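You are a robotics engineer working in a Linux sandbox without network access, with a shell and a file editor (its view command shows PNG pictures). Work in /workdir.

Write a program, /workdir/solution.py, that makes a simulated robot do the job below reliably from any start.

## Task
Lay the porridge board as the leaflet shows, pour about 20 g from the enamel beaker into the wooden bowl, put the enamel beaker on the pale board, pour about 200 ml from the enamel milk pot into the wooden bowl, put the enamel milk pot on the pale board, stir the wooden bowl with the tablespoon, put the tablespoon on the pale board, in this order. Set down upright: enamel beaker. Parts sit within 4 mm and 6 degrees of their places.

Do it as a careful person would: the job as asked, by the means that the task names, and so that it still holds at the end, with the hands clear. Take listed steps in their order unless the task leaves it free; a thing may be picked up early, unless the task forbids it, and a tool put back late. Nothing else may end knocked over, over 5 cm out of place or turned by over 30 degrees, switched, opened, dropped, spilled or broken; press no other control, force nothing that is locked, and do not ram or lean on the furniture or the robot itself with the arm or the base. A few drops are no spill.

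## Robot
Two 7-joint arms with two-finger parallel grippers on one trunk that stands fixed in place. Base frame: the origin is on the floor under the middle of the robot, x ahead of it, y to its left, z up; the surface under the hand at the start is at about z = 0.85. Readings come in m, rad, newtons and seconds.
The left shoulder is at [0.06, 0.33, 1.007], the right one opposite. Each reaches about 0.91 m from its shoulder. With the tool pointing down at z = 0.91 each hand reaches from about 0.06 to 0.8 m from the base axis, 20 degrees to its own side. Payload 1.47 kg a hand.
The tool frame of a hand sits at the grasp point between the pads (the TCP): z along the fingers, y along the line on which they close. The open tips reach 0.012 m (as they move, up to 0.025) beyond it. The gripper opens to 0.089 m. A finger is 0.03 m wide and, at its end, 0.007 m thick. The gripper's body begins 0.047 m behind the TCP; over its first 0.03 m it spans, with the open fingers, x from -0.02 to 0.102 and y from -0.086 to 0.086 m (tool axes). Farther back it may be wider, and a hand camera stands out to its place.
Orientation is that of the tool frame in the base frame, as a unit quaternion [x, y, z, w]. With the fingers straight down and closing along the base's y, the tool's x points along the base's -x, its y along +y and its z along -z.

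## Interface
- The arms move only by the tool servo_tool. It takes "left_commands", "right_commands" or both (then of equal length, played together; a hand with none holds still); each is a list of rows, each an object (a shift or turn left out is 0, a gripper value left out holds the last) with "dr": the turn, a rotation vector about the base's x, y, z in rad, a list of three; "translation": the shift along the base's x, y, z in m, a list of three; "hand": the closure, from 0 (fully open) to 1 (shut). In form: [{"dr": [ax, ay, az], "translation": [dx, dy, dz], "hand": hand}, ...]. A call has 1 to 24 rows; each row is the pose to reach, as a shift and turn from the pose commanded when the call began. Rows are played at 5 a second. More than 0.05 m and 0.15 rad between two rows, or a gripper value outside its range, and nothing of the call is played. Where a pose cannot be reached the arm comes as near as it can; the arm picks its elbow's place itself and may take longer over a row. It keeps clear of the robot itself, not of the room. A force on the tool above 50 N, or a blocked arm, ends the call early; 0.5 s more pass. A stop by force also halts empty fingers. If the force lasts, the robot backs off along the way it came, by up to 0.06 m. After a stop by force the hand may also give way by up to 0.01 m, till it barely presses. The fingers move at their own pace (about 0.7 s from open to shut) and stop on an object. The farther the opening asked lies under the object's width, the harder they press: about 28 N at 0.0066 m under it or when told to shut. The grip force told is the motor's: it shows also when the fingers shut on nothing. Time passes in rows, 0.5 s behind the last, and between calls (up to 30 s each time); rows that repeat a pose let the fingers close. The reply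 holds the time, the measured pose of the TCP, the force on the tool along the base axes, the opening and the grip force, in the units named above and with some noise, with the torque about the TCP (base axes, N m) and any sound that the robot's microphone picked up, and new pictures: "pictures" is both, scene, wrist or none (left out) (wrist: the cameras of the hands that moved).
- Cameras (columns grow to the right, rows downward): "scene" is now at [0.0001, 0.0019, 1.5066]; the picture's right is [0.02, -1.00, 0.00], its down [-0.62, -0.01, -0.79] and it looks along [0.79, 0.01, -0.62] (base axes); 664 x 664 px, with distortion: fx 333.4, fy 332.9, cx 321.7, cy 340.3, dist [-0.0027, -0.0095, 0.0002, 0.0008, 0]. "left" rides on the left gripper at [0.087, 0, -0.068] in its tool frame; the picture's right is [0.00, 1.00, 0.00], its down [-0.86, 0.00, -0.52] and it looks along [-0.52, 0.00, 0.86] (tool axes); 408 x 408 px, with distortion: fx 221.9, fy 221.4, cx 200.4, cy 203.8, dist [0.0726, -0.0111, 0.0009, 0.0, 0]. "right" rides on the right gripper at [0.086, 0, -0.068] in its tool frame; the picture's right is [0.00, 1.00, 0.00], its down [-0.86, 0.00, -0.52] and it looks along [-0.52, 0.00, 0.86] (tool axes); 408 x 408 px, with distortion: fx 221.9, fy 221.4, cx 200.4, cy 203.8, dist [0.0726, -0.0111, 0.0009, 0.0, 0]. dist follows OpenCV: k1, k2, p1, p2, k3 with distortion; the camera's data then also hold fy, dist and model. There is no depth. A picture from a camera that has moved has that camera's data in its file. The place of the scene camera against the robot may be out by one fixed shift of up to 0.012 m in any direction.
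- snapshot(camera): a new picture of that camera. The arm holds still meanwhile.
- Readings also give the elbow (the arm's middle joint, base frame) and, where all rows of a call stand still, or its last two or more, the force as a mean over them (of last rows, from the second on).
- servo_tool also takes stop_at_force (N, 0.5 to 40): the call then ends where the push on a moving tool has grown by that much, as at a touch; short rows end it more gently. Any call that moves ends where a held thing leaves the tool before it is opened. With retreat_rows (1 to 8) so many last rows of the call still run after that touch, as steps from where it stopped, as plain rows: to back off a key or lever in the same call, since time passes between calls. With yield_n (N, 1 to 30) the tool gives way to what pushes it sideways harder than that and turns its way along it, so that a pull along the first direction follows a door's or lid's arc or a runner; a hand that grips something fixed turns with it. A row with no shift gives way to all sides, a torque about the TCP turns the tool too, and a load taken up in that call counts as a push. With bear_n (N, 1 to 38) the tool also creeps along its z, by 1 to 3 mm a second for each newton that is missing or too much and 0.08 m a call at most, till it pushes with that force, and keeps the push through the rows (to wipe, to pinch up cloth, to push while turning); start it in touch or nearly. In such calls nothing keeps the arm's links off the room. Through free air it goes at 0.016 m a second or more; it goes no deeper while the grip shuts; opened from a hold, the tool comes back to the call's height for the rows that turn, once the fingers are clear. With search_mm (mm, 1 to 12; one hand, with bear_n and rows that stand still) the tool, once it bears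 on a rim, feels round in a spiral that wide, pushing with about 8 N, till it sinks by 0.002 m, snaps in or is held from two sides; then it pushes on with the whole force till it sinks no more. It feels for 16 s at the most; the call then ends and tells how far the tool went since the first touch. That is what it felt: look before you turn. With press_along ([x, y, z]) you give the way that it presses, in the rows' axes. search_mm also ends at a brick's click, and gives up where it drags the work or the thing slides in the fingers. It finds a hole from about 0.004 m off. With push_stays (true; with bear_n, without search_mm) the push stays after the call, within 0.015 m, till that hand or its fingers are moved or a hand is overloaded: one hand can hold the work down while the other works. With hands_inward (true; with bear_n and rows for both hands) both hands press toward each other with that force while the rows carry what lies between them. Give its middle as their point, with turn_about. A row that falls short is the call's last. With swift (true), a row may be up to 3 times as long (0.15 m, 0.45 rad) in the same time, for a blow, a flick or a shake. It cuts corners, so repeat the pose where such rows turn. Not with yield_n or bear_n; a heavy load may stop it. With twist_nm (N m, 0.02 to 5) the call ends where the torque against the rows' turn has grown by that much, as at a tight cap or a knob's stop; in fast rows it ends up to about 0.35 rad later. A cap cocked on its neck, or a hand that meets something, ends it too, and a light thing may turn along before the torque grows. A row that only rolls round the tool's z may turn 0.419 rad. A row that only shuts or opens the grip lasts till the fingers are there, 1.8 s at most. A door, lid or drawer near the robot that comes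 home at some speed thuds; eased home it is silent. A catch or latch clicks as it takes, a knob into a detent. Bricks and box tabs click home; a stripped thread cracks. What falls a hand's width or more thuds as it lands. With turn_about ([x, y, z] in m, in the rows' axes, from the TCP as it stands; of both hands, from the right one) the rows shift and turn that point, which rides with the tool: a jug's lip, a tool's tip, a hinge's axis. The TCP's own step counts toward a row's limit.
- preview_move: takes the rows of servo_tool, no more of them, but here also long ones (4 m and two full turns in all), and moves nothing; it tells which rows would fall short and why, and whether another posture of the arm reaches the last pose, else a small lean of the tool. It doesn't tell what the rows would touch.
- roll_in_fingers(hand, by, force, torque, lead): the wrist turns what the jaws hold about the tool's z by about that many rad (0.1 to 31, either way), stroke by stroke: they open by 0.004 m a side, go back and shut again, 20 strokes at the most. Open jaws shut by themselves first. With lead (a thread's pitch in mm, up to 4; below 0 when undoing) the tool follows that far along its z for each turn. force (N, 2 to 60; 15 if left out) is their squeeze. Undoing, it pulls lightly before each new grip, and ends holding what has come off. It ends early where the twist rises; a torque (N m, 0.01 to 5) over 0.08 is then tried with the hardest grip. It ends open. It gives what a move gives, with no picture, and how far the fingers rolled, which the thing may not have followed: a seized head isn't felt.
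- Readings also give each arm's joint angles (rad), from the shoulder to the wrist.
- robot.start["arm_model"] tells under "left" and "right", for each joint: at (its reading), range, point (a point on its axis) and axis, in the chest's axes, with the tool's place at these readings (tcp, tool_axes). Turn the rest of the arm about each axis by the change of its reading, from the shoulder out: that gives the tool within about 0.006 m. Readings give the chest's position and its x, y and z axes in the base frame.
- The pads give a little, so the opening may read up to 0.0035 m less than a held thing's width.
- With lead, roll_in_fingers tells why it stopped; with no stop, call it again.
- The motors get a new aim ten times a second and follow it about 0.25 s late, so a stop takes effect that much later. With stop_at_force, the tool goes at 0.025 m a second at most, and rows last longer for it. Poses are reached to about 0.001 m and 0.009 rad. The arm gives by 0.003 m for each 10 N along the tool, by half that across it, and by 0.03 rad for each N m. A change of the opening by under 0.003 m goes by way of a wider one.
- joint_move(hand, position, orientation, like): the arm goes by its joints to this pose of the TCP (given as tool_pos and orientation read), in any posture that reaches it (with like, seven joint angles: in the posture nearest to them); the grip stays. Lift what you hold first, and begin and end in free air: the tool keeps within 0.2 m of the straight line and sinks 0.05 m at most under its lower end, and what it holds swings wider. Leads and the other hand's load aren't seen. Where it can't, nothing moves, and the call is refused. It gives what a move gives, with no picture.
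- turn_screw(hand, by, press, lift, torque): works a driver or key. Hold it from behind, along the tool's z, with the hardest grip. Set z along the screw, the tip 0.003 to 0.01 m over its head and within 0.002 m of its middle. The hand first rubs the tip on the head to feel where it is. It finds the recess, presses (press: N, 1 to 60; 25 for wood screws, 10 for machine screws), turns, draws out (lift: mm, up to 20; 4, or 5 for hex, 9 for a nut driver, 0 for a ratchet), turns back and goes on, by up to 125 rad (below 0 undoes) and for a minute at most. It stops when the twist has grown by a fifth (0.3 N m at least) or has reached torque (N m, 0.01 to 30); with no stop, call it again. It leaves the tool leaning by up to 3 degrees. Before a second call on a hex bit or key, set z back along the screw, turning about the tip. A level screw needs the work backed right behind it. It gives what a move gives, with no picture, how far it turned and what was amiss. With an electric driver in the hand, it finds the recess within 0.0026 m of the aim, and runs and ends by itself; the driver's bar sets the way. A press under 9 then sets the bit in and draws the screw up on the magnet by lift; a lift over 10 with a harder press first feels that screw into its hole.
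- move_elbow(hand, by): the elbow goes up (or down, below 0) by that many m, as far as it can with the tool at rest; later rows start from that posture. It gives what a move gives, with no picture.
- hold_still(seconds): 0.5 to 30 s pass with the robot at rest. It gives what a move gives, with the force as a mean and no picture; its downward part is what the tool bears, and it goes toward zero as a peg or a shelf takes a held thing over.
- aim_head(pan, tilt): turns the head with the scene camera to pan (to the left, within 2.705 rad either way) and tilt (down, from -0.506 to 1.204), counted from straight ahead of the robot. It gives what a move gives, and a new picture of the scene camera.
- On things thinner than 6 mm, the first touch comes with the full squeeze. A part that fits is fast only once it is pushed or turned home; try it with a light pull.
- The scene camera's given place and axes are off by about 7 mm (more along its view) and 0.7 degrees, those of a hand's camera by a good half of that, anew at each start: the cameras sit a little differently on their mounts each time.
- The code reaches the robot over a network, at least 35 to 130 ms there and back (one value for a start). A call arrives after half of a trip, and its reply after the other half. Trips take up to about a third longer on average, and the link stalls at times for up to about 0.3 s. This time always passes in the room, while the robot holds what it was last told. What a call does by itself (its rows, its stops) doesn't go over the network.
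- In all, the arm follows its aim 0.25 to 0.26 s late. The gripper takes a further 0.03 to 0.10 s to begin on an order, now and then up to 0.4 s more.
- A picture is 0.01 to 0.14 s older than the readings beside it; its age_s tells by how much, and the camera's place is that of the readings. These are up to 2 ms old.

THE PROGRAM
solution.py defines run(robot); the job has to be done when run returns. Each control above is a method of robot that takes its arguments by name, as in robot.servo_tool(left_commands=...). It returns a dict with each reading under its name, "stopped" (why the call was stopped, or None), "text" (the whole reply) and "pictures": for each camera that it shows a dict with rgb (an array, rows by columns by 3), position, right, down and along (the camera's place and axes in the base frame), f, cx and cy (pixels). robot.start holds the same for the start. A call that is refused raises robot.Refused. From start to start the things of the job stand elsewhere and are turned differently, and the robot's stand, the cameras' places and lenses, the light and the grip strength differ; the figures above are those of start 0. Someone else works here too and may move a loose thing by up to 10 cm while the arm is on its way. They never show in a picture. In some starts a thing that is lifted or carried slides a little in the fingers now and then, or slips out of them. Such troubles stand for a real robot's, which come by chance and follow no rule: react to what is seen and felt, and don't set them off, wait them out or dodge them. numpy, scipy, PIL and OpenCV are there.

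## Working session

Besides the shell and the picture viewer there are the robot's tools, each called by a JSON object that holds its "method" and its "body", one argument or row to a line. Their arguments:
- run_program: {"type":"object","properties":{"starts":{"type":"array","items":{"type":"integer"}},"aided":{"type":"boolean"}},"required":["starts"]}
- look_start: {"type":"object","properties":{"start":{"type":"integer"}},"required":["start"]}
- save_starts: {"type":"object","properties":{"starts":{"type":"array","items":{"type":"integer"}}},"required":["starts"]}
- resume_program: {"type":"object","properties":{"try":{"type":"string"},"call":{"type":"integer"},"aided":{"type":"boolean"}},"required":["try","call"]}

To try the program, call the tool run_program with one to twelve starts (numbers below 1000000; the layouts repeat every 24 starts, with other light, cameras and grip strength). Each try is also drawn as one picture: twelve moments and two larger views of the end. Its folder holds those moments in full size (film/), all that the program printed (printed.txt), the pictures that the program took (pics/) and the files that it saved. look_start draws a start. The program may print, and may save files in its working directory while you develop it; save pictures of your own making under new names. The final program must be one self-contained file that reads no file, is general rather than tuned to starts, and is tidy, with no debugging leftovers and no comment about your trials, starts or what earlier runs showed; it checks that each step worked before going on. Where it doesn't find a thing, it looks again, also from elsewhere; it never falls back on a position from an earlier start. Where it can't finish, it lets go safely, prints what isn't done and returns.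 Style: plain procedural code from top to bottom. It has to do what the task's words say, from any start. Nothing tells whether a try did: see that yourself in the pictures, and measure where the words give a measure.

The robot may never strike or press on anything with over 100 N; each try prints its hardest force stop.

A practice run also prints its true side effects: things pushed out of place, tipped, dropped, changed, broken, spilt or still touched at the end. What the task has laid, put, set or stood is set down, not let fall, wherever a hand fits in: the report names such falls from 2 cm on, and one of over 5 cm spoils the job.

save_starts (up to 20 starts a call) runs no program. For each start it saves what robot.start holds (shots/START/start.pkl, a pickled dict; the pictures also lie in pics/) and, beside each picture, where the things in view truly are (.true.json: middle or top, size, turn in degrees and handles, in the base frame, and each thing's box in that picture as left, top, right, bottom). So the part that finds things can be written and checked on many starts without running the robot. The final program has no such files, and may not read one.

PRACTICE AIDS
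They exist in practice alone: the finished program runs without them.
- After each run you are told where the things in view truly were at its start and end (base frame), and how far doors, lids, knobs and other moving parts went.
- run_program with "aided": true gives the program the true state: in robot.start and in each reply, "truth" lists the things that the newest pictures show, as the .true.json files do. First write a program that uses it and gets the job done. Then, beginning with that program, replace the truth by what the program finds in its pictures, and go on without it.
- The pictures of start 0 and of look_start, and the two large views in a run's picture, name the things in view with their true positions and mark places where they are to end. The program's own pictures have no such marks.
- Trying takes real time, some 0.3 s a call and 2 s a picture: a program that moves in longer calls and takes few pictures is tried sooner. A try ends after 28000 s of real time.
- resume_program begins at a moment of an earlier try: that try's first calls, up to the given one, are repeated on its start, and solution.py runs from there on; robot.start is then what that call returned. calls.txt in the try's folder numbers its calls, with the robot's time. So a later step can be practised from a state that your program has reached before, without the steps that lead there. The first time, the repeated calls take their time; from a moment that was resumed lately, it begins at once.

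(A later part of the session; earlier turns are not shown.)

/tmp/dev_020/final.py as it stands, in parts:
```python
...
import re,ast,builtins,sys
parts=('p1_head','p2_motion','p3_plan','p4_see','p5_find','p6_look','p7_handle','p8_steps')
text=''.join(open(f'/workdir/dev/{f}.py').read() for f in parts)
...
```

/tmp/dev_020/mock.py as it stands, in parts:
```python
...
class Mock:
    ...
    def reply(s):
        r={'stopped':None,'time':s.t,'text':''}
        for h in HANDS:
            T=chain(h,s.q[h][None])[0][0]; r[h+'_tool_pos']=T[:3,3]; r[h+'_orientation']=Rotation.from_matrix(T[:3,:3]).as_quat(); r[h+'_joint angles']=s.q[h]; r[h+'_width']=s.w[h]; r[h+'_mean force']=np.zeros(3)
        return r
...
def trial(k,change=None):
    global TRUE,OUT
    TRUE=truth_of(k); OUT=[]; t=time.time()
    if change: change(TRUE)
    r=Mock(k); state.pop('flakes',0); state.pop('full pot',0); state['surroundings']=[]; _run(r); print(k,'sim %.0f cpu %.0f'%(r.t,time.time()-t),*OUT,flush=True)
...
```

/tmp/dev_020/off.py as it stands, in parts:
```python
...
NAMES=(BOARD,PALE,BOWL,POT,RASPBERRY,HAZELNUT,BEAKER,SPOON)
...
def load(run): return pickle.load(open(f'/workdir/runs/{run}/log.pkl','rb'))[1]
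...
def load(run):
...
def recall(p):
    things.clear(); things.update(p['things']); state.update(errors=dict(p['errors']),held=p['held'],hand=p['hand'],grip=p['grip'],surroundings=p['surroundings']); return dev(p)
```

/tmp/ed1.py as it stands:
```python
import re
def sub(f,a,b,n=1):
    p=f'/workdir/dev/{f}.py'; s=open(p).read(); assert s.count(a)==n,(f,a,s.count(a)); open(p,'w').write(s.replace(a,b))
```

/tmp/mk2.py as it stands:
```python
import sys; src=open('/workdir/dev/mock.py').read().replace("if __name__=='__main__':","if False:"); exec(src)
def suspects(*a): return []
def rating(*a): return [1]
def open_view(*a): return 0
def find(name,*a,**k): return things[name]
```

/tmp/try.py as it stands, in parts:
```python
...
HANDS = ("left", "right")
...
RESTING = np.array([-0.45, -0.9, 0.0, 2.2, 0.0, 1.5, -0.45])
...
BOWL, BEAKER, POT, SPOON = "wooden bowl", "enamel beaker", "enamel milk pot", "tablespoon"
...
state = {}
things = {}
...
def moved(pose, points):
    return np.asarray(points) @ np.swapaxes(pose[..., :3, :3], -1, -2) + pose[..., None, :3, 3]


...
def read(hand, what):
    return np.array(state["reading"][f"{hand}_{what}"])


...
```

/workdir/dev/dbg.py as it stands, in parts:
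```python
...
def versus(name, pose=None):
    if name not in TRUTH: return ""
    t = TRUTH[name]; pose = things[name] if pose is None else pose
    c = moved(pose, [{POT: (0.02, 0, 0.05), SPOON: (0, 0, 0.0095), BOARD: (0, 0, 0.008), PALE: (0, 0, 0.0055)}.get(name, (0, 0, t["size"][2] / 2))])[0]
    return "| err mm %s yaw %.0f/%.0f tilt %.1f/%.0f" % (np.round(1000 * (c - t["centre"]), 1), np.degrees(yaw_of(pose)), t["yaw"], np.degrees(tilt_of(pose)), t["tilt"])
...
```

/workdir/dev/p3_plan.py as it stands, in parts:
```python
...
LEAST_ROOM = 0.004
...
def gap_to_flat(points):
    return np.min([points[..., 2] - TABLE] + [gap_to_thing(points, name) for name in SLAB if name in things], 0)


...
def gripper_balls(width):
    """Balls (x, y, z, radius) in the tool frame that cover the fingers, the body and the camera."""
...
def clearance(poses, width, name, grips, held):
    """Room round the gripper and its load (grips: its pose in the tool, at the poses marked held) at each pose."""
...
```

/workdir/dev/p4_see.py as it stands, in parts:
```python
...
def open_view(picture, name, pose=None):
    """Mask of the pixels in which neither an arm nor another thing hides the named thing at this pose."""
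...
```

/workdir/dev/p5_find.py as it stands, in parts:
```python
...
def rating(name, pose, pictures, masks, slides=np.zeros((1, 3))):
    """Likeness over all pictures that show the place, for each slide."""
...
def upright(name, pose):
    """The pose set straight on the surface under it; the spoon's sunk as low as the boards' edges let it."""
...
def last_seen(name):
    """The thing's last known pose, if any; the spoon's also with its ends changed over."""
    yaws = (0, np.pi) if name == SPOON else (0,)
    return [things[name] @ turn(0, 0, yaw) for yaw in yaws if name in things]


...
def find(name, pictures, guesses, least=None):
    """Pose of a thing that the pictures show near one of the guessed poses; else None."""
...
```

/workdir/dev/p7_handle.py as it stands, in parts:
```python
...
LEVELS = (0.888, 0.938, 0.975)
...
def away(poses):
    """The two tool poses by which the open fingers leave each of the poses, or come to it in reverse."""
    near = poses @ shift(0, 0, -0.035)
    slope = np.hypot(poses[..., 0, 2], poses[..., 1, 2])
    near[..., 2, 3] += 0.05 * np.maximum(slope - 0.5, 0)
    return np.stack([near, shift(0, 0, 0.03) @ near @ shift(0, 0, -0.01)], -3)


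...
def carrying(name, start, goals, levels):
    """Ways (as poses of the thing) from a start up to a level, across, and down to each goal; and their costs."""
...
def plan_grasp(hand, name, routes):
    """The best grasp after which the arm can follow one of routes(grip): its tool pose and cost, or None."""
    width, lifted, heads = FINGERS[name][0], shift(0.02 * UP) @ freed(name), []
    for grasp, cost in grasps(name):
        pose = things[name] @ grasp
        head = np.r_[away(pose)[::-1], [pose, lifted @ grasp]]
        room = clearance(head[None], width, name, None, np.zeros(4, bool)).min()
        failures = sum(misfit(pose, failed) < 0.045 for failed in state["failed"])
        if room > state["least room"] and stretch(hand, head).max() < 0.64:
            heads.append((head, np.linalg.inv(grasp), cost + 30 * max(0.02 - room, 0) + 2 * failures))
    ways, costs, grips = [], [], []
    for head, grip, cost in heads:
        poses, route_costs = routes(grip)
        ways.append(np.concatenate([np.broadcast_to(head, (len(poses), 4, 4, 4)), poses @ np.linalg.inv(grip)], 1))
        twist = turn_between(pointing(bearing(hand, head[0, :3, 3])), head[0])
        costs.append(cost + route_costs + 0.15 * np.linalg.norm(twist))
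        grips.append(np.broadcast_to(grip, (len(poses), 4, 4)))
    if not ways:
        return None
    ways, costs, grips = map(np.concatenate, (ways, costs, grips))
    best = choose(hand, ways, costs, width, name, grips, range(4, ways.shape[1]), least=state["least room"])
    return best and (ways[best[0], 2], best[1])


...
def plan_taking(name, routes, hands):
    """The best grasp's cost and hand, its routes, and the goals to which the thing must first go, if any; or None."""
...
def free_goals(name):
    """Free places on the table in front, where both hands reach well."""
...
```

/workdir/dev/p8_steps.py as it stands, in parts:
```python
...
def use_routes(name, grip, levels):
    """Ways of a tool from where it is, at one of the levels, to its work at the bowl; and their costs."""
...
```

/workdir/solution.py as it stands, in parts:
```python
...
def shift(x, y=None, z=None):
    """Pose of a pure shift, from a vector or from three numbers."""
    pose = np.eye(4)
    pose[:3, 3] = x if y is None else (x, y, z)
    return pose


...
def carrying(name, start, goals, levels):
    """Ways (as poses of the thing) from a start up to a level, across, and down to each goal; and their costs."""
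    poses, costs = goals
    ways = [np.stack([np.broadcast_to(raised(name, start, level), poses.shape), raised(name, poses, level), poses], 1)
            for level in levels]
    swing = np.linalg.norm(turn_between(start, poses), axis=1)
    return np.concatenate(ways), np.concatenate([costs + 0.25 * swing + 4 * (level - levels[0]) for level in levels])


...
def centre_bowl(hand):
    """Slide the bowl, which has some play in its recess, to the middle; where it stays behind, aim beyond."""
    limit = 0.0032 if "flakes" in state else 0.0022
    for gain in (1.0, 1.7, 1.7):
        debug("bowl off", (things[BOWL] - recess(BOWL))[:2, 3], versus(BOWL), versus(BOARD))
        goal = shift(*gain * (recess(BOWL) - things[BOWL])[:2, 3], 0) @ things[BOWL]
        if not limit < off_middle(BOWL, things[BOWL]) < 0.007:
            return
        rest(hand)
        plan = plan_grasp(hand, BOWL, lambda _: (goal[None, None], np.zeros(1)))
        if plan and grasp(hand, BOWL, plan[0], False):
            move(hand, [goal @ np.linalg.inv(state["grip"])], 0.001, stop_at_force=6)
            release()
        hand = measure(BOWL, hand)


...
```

```bash
cd /workdir && cat > /tmp/t5.py <<'E'
exec(open('/workdir/dev/off.py').read())
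import re
def debug(*a): print(*a) if V else None
V=0
for k in (96,107,108,114,115,119):
    P=load(f'022_start{k}'); txt=open(f'runs/022_start{k}/printed.txt').read()
    state['first pictures']=[recall(p) for p in P[1:13]]
    calls=[int(c) for c in re.findall(r'\[(\d+) [^\]]*\] located tablespoon',txt)]
    for c in calls[::max(1,len(calls)//5)]:
        i=[j for j,p in enumerate(P) if p['call']==c][0]
        for p in P[:i+1]:
            for t in p['truth'] or ():
                if t['name'] in NAMES and 'centre' in t: TRUTH[t['name']]=t
        pics=[recall(p) for p in P[i-2:i+1]]
        pose=find(SPOON,pics,last_seen(SPOON))
        one=find(SPOON,pics[:1],last_seen(SPOON))
        print(k,c,None if pose is None else (versus(SPOON,pose), round(rating(SPOON,pose,pics,[open_view(p,SPOON) for p in pics])[0],2)), None if one is None else versus(SPOON,one))
E
python /tmp/t5.py
```

```text
96 108 ('| err mm [ 0.9 -0.3  0.5] yaw 179/179 tilt 0.0/0', np.float64(0.84)) | err mm [1.  0.7 0.5] yaw 180/179 tilt 0.0/0
96 126 ('| err mm [ 1.  -0.1 -0.3] yaw -145/-146 tilt 6.3/6', np.float64(0.73)) | err mm [ 1.  -0.1 -0.2] yaw -145/-146 tilt 6.3/6
96 135 ('| err mm [ 1.1  0.4 -0.3] yaw -145/-146 tilt 6.3/6', np.float64(0.74)) | err mm [ 1.4 -0.3 -0.3] yaw -146/-146 tilt 6.3/6
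96 144 ('| err mm [ 1.5 -0.  -0.3] yaw -145/-146 tilt 6.3/6', np.float64(0.74)) | err mm [ 1.7 -0.1 -0.3] yaw -146/-146 tilt 6.3/6
96 153 ('| err mm [ 0.8  0.4 -0.3] yaw -145/-146 tilt 6.3/6', np.float64(0.74)) | err mm [ 1.6 -0.7 -0.4] yaw -146/-146 tilt 6.3/6
96 162 ('| err mm [ 1.   0.1 -0.2] yaw -145/-146 tilt 6.3/6', np.float64(0.74)) | err mm [ 1.2 -0.4 -0.2] yaw -145/-146 tilt 6.3/6
96 171 ('| err mm [ 0.9  0.4 -0.3] yaw -145/-146 tilt 6.3/6', np.float64(0.75)) | err mm [ 0.6  1.7 -0.3] yaw -145/-146 tilt 6.3/6
96 180 ('| err mm [ 1.2  0.6 -0.3] yaw -146/-146 tilt 6.3/6', np.float64(0.73)) | err mm [ 0.4  1.5 -0.3] yaw -145/-146 tilt 6.3/6
107 91 ('| err mm [-0.4  0.1  0.5] yaw 170/170 tilt 0.0/0', np.float64(0.86)) | err mm [-0.5  1.2  0.5] yaw 170/170 tilt 0.0/0
107 109 ('| err mm [-0.6  1.  -0.3] yaw -168/-168 tilt 6.3/6', np.float64(0.81)) | err mm [-0.7  1.3 -0.3] yaw -168/-168 tilt 6.3/6
107 118 ('| err mm [-1.1  1.6 -0.2] yaw -168/-168 tilt 6.3/6', np.float64(0.8)) | err mm [-1.2  1.7 -0.2] yaw -167/-168 tilt 6.3/6
108 94 ('| err mm [-0.2 -0.1  0.5] yaw -17/-17 tilt 0.0/0', np.float64(0.87)) | err mm [-0.5 -0.3  0.5] yaw -16/-17 tilt 0.0/0
108 148 ('| err mm [0.7 0.9 0.1] yaw 3/4 tilt 5.7/6', np.float64(0.78)) | err mm [ 0.4  0.6 -0.1] yaw 3/4 tilt 5.7/6
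108 206 ('| err mm [0.7 0.8 0.1] yaw 3/4 tilt 5.7/6', np.float64(0.77)) | err mm [ 0.6  2.9 -0.1] yaw 2/4 tilt 5.7/6
108 266 ('| err mm [-0.4  0.6 -0. ] yaw 0/0 tilt 5.7/6', np.float64(0.78)) | err mm [-2.7 -0.7 -0.2] yaw 2/0 tilt 5.7/6
108 326 ('| err mm [-1.9 -0.4 -0.1] yaw 2/0 tilt 5.7/6', np.float64(0.75)) | err mm [-2.3 -0.6  0.1] yaw 2/0 tilt 5.7/6
108 386 ('| err mm [ 0.4  2.  -0.1] yaw 19/20 tilt 5.7/6', np.float64(0.78)) | err mm [ 0.5  0.7 -0.2] yaw 20/20 tilt 5.7/6
114 108 ('| err mm [0.1 2.1 0.5] yaw -174/-175 tilt 0.0/0', np.float64(0.81)) | err mm [0.4 2.3 0.5] yaw -174/-175 tilt 0.0/0
114 135 ('| err mm [-0.3  1.2  0.1] yaw -153/-153 tilt 5.7/6', np.float64(0.7)) | err mm [-0.8  1.9  0.1] yaw -152/-153 tilt 5.7/6
114 153 ('| err mm [-0.5  1.1  0. ] yaw -153/-153 tilt 5.7/6', np.float64(0.69)) | err mm [-0.5  1.   0.1] yaw -153/-153 tilt 5.7/6
114 171 ('| err mm [-0.2  1.1  0.1] yaw -153/-153 tilt 5.7/6', np.float64(0.73)) | err mm [-0.6  1.5 -0. ] yaw -153/-153 tilt 5.7/6
114 189 ('| err mm [-0.3  1.4  0. ] yaw -153/-153 tilt 5.7/6', np.float64(0.7)) | err mm [-0.5  1.4  0.1] yaw -153/-153 tilt 5.7/6
114 207 ('| err mm [-0.3  1.3  0.1] yaw -153/-153 tilt 5.7/6', np.float64(0.71)) | err mm [-0.4  1.3  0. ] yaw -153/-153 tilt 5.7/6
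114 225 ('| err mm [-0.4  1.2  0.1] yaw -153/-153 tilt 5.7/6', np.float64(0.71)) | err mm [-0.4  1.2  0.1] yaw -153/-153 tilt 5.7/6
115 74 ('| err mm [-0.3  1.5  0.5] yaw 2/2 tilt 0.0/0', np.float64(0.88)) | err mm [-0.3  1.9  0.5] yaw 2/2 tilt 0.0/0
115 93 ('| err mm [-0.7  0.8  0.5] yaw 19/20 tilt 0.0/1', np.float64(0.85)) | err mm [-0.9  1.2  0.5] yaw 19/20 tilt 0.0/1
115 102 ('| err mm [-0.9  0.8  0.5] yaw 19/20 tilt 0.0/1', np.float64(0.83)) | err mm [-1.3  1.8  0.5] yaw 18/20 tilt 0.0/1
119 125 ('| err mm [ 0.1 -1.9  0.5] yaw 163/165 tilt 0.0/0', np.float64(0.77)) | err mm [ 0.4 -0.9  0.5] yaw 164/165 tilt 0.0/0
119 133 ('| err mm [ 0.1 -2.1  0.5] yaw 163/165 tilt 0.0/0', np.float64(0.76)) | err mm [ 0.1 -1.9  0.5] yaw 163/165 tilt 0.0/0
119 150 ('| err mm [-0.3 -2.2  0.5] yaw 162/164 tilt 0.0/0', np.float64(0.76)) | err mm [0.9 1.3 0.5] yaw 165/164 tilt 0.0/0
119 159 ('| err mm [ 0.2 -1.   0.5] yaw 164/164 tilt 0.0/0', np.float64(0.76)) | err mm [ 0.2 -0.8  0.5] yaw 164/164 tilt 0.0/0
```

```bash
cd /workdir && sed -n '/STEP spoon/,$p' runs/022_start119/printed.txt | grep -v "None cost\|picture\|   there?\|rated\|propped\|chose left tab" | cut -c1-170; tail -60 runs/022_start119/calls.txt | grep -v preview | cut -c1-150 | tail -22; grep -h "bowl off\|INSPECT" runs/022_start*/printed.txt | cut -c1-60
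```

```text
[116 178|310] STEP spoon
[119 183|319] chose right tablespoon cost 3.17 room 0.020 arm 0.127 margin 0.93 jerk 0.13 reach 0.544 own 0.21 of 30
[125 191|330] located tablespoon | err mm [ 0.1 -1.9  0.5] yaw 163/165 tilt 0.0/0
[125 191|331] chose right tablespoon cost 3.46 room 0.015 arm 0.138 margin 0.67 jerk 0.18 reach 0.533 own 0.17 of 42
[127 194|335]    still there? tablespoon 0.59 0.67 | err mm [ 0.1 -1.9  0.5] yaw 163/165 tilt 0.0/0
[133 201|351] located tablespoon | err mm [ 0.1 -2.1  0.5] yaw 163/165 tilt 0.0/0
[133 201|352] chose right tablespoon cost 3.34 room 0.016 arm 0.119 margin 0.39 jerk 0.13 reach 0.534 own 0.35 of 30
[138 209|360] grasped tablespoon 0.0163 [-0.0002 -0.0003  0.0008] | err mm [ 0.1 -2.1  0.5] yaw 163/165 tilt 0.0/0
[141 210|363] hold tablespoon best 0.0 0.0000 0.74 still 0.74
[141 210|363]    width 0.0163 | err mm [ 0.2 -0.2  1. ] yaw 164/164 tilt 0.0/0
[141 210|364] chose right tablespoon cost 3.32 room 0.008 arm 0.157 margin 0.43 jerk 0.15 reach 0.533 own 0.34 of 10
[142 212|366]    stopped: servo_tool stopped in row 8 (right hand): the held thing left the tool; the commanded pose is now the measured one
[142 212|366] move ended right stopped in row 8 (right hand): the held thing left the tool; the commanded pose is now the measured one 0.4026027408414083 [-2.436 -0.244  
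[142 212|366] recover the tablespoon could not be carried all the way
Trouble: the tablespoon could not be carried all the way.
[150 225|385] located tablespoon | err mm [-0.3 -2.2  0.5] yaw 162/164 tilt 0.0/0
[153 231|410] chose right tablespoon cost 3.21 room 0.020 arm 0.133 margin 0.93 jerk 0.16 reach 0.579 own 0.20 of 40
[159 248|420] located tablespoon | err mm [ 0.2 -1.   0.5] yaw 164/164 tilt 0.0/0
[159 248|422] chose right tablespoon cost 3.47 room 0.019 arm 0.143 margin 0.69 jerk 0.23 reach 0.579 own 0.18 of 74
[161 251|424]    still there? tablespoon 0.68 0.69 | err mm [ 0.2 -1.   0.5] yaw 164/164 tilt 0.0/0
[165 256|428] grasped tablespoon 0.0164 [-0.0004 -0.0007  0.0002] | err mm [ 0.2 -1.   0.5] yaw 164/164 tilt 0.0/0
[168 257|431] hold tablespoon best 0.0 0.0000 0.75 still 0.75
[168 257|431]    width 0.0164 | err mm [ 0.4 -0.1  0.8] yaw 164/164 tilt 0.4/1
[169 257|433] chose right tablespoon cost 3.37 room 0.009 arm 0.176 margin 1.17 jerk 0.18 reach 0.579 own 0.23 of 7
TROUBLE the tablespoon is not in the fingers
wall 439.59831047058105 cpu 45.939458657
204 225.3 s snapshot
206 227.3 s servo_tool
207 231.3 s joint_move
208 231.3 s snapshot
219 242.7 s servo_tool
220 242.8 s snapshot
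222 244.9 s servo_tool
223 244.9 s snapshot
225 247.9 s servo_tool
226 247.9 s snapshot
228 250.6 s servo_tool
229 250.7 s snapshot
230 251.9 s servo_tool
231 252.7 s servo_tool
232 254.6 s servo_tool
233 255.9 s servo_tool
234 256.0 s snapshot
235 257.0 s servo_tool
236 257.0 s snapshot
237 257.2 s snapshot
239 262.8 s servo_tool
240 264.2 s servo_tool
[65 118|346] bowl off [-0.0042 -0.0002] | err mm [-0.5 -0.1 
[82 145|377] bowl off [-0.0006  0.0014] | err mm [-1.   0.5 
[82 145|377] INSPECT True
[74 119|229] bowl off [-0.0006 -0.0019] | err mm [ 0.9 -1.3 
[74 119|229] INSPECT True
[65 113|321] bowl off [0.0036 0.0005] | err mm [ 0.8 -1.3 -0
[82 137|346] bowl off [ 0.0006 -0.0002] | err mm [-0.5 -1.3 
[82 137|346] INSPECT True
[65 102|198] bowl off [-0.0021  0.002 ] | err mm [ 0.2  1.2 
[82 126|234] bowl off [-0.0014  0.0007] | err mm [-1.1 -0.  
[82 126|234] INSPECT True
[68 101|206] bowl off [ 0.0029 -0.0006] | err mm [-0.6 -0.2 
[85 124|234] bowl off [-0.0001  0.0007] | err mm [-0.5  0.3 
[85 124|234] INSPECT True
[74 118|225] bowl off [-0.0001  0.003 ] | err mm [-0.3 -0.2 
[91 143|254] bowl off [0.0008 0.0021] | err mm [ 0.6  0.1 -0
[108 167|288] bowl off [ 0.0001 -0.0015] | err mm [ 0.  -0.7
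[108 167|288] INSPECT True
[65 103|196] bowl off [ 0.0025 -0.0025] | err mm [ 0.1  1.  
[82 128|227] bowl off [0.     0.0022] | err mm [-0.6  0.7 -0
[99 154|257] bowl off [-0.0001 -0.0004] | err mm [ 0.3  1.  
[99 154|257] INSPECT True
[65 102|200] bowl off [-0.0003 -0.0015] | err mm [-1.   0.  
[65 102|200] INSPECT True
[65 100|211] bowl off [-0.0042 -0.0006] | err mm [-0.7  0.5 
[82 125|242] bowl off [0.0031 0.0012] | err mm [ 2.1  0.9 -0
[99 151|274] bowl off [-0.0022 -0.0003] | err mm [-0.1 -0.5 
[116 178|310] INSPECT True
[65 103|203] bowl off [0.0046 0.0008] | err mm [ 1.5  1.2 -0
[82 128|231] bowl off [0.0017 0.0015] | err mm [ 1.6  0.6 -0
[99 156|267] bowl off [-0.0017 -0.0006] | err mm [ 0.3  0.5 
[99 156|267] INSPECT True
```

```bash
cd /workdir && cat > /tmp/t6.py <<'E'
exec(open('/tmp/mk2.py').read())
VERB=True; OUT=[]
def at(run,c):
    P=load(run); p=[p for p in P if p['call']<=c][-1]; r=Mock(0); recall(p); r.q=dict(p['joints']); r.w=dict(p['width']); state.update(robot=r,reading=r.reply(),failed=[],placed=set()); state['least room']=LEAST_ROOM; return r
r=at('022_start114',135); things[SPOON]=upright(SPOON,things[SPOON]); r.q={h:RESTING for h in HANDS}; state['reading']=r.reply()
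VERB=False
pl=plan_taking(SPOON,lambda g:use_routes(SPOON,g,LEVELS[2:]),['left']); print(pl and (pl[:2], pl[3] is not None))
VERB=True
r=at('022_start108',396)
g=free_goals(SPOON); print(np.unique(g[0][:,:2,3],axis=0))
poses,costs=carrying(SPOON,things[SPOON],g,LEVELS); ways=poses@np.linalg.inv(state['grip']); ways=np.concatenate([ways,away(ways[:,-1])],1)
room=clearance(ways,0.036,SPOON,np.broadcast_to(state['grip'],(len(ways),4,4)),np.arange(5)<3); print(room.max(0))
balls=gripper_balls(0.036); print((gap_to_flat(moved(ways,balls[:,:3]))-balls[:,3]).min(2).max(0))
print(np.linalg.inv(state['grip']))
E
python /tmp/t6.py
```

```text
((np.float64(8.609519183135731), 'left'), False)
[[ 0.3  -0.04]
 [ 0.3   0.03]
 [ 0.3   0.1 ]
 [ 0.3   0.24]
 [ 0.3   0.31]
 [ 0.36  0.31]]
[-1. -1. -1. -1. -1.]
[ 0.106   0.1137 -0.0033  0.0317  0.0717]
[[-1.      0.     -0.     -0.045 ]
 [ 0.      1.      0.      0.    ]
 [ 0.      0.     -1.      0.0209]
 [ 0.      0.      0.      1.    ]]
```

```bash
cd /workdir && cat > /tmp/e12.py <<'E'
exec(open('/tmp/ed1.py').read())
sub('p7_handle','''    """Ways (as poses of the thing) from a start up to a level, across, and down to each goal; and their costs."""
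    poses, costs = goals
''','''    """Ways (as poses of the thing) from a start up to a level, across, and down to each goal; and their costs.

    The spoon's ways end a little high, since the finger tips may stand out under it.
    """
    poses, costs = shift(0, 0, 0.005 if name == SPOON else 0) @ goals[0], goals[1]
''')
sub('p8_steps','(1.0, 1.7, 1.7)','(1.0, 1.3, 1.3)')
E
python /tmp/e12.py; python /tmp/t6.py | sed -n '1p;8,9p'; cat > /tmp/t1.py <<'E'
exec(open('/tmp/mk2.py').read())
for k in eval(sys.argv[1]): trial(k)
E
(python /tmp/t1.py "(1,3,7)" | grep "sim\|Not\|Troub" > /tmp/a.out &); python /tmp/t1.py "(9,10,15)" | grep "sim\|Not\|Troub"; sleep 10; cat /tmp/a.out; python dev/final.py; cp solution.py backup/final_023.py; rm -rf /tmp/dev_023; cp -r dev /tmp/dev_023; grep -c debug solution.py
```

```text
((np.float64(8.614600617661626), 'left'), False)
[0.0497 0.1633 0.144  0.1975 0.207 ]
[0.106  0.1137 0.0017 0.0367 0.0767]
9 sim 420 cpu 51 | Gl0.6/63 Pl0.2/57 | Gl3.5/6 Pl3.1/3 | Gl0.7/24 Pl0.7/24 | | Gl1.9/22 | Pl1.4/43 (0,35) | Gr1.8/47 Pr1.7/45 Gl1.8/14 | Pl2.0/30 (100,5) | Gr3.4/20 ('move ended', 'right', None, np.float64(0.01700001146667893)) Pr1.9/35 Gl4.6/12 | ('move ended', 'left', None, np.float64(0.017000010385372046)) Pl3.5/5 (-40,-45)
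10 sim 414 cpu 36 | Gl0.4/31 Pl0.2/40 | Gl0.6/29 Pl0.6/29 | Gl1.6/18 Pl1.9/16 | | Gl3.0/14 | Pl1.1/43 (0,35) | Gl2.3/15 | Pl0.7/29 (100,5) | Gr3.2/57 ('move ended', 'right', None, np.float64(0.01700003043124623)) Pr1.7/28 Gl3.4/13 | ('move ended', 'left', None, np.float64(0.017000033429613603)) Pl2.4/29 Gl3.1/16 ('move ended', 'left', None, np.float64(0.017000008628783012)) Pl3.1/11 (-50,-45)
15 sim 349 cpu 22 | Gl0.4/31 Pl0.2/52 | Gl1.1/29 Pl0.8/27 | Gl0.7/24 Pl0.7/24 | | Gl2.0/22 | Pl1.3/33 (0,35) | Gl2.4/15 | Pl1.4/23 (100,-5) | Gl4.0/13 | ('move ended', 'left', None, np.float64(0.01700002880645473)) Pl4.9/7 (-50,-45)
1 sim 370 cpu 31 | Gl0.5/33 Pl0.2/43 | Gl1.0/29 Pl0.6/29 | Gl1.0/24 Pl1.1/24 | | Gl3.4/7 | Pl1.2/43 (-0,35) | Gl3.8/15 | Pl0.7/29 (100,5) | Gr3.0/28 ('move ended', 'right', None, np.float64(0.017000012869927715)) Pr1.9/40 Gl4.6/12 | ('move ended', 'left', None, np.float64(0.01700000545519524)) Pl3.4/5 (-40,-45)
3 sim 382 cpu 31 | Gl0.5/27 Pl0.2/38 | Gl0.5/31 Pl0.2/26 | Gl1.4/13 Pl1.5/13 | | Gl3.0/18 | Pl1.6/43 (0,35) | Gl3.4/15 | Pl2.8/14 (100,-15) | Gr2.7/21 ('move ended', 'right', None, np.float64(0.017000010604880503)) Pr2.0/36 Gl3.1/13 | ('move ended', 'left', None, np.float64(0.01700000706183925)) Pl3.7/3 (-60,-45)
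7 sim 370 cpu 30 | Gl0.4/36 Pl0.2/45 | Gl0.8/28 Pl0.8/28 | Gl1.6/21 Pl0.9/24 | | Gl2.4/20 | Pl1.2/43 (0,35) | Gl2.3/15 | Pl1.4/31 (100,5) | Gr3.5/57 ('move ended', 'right', None, np.float64(0.01700001058282065)) Pr2.8/45 Gl3.1/13 | ('move ended', 'left', None, np.float64(0.017000031094304063)) Pl3.4/6 (-60,-45)
undefined set()
unused set()
2013 lines; long: []
0
```

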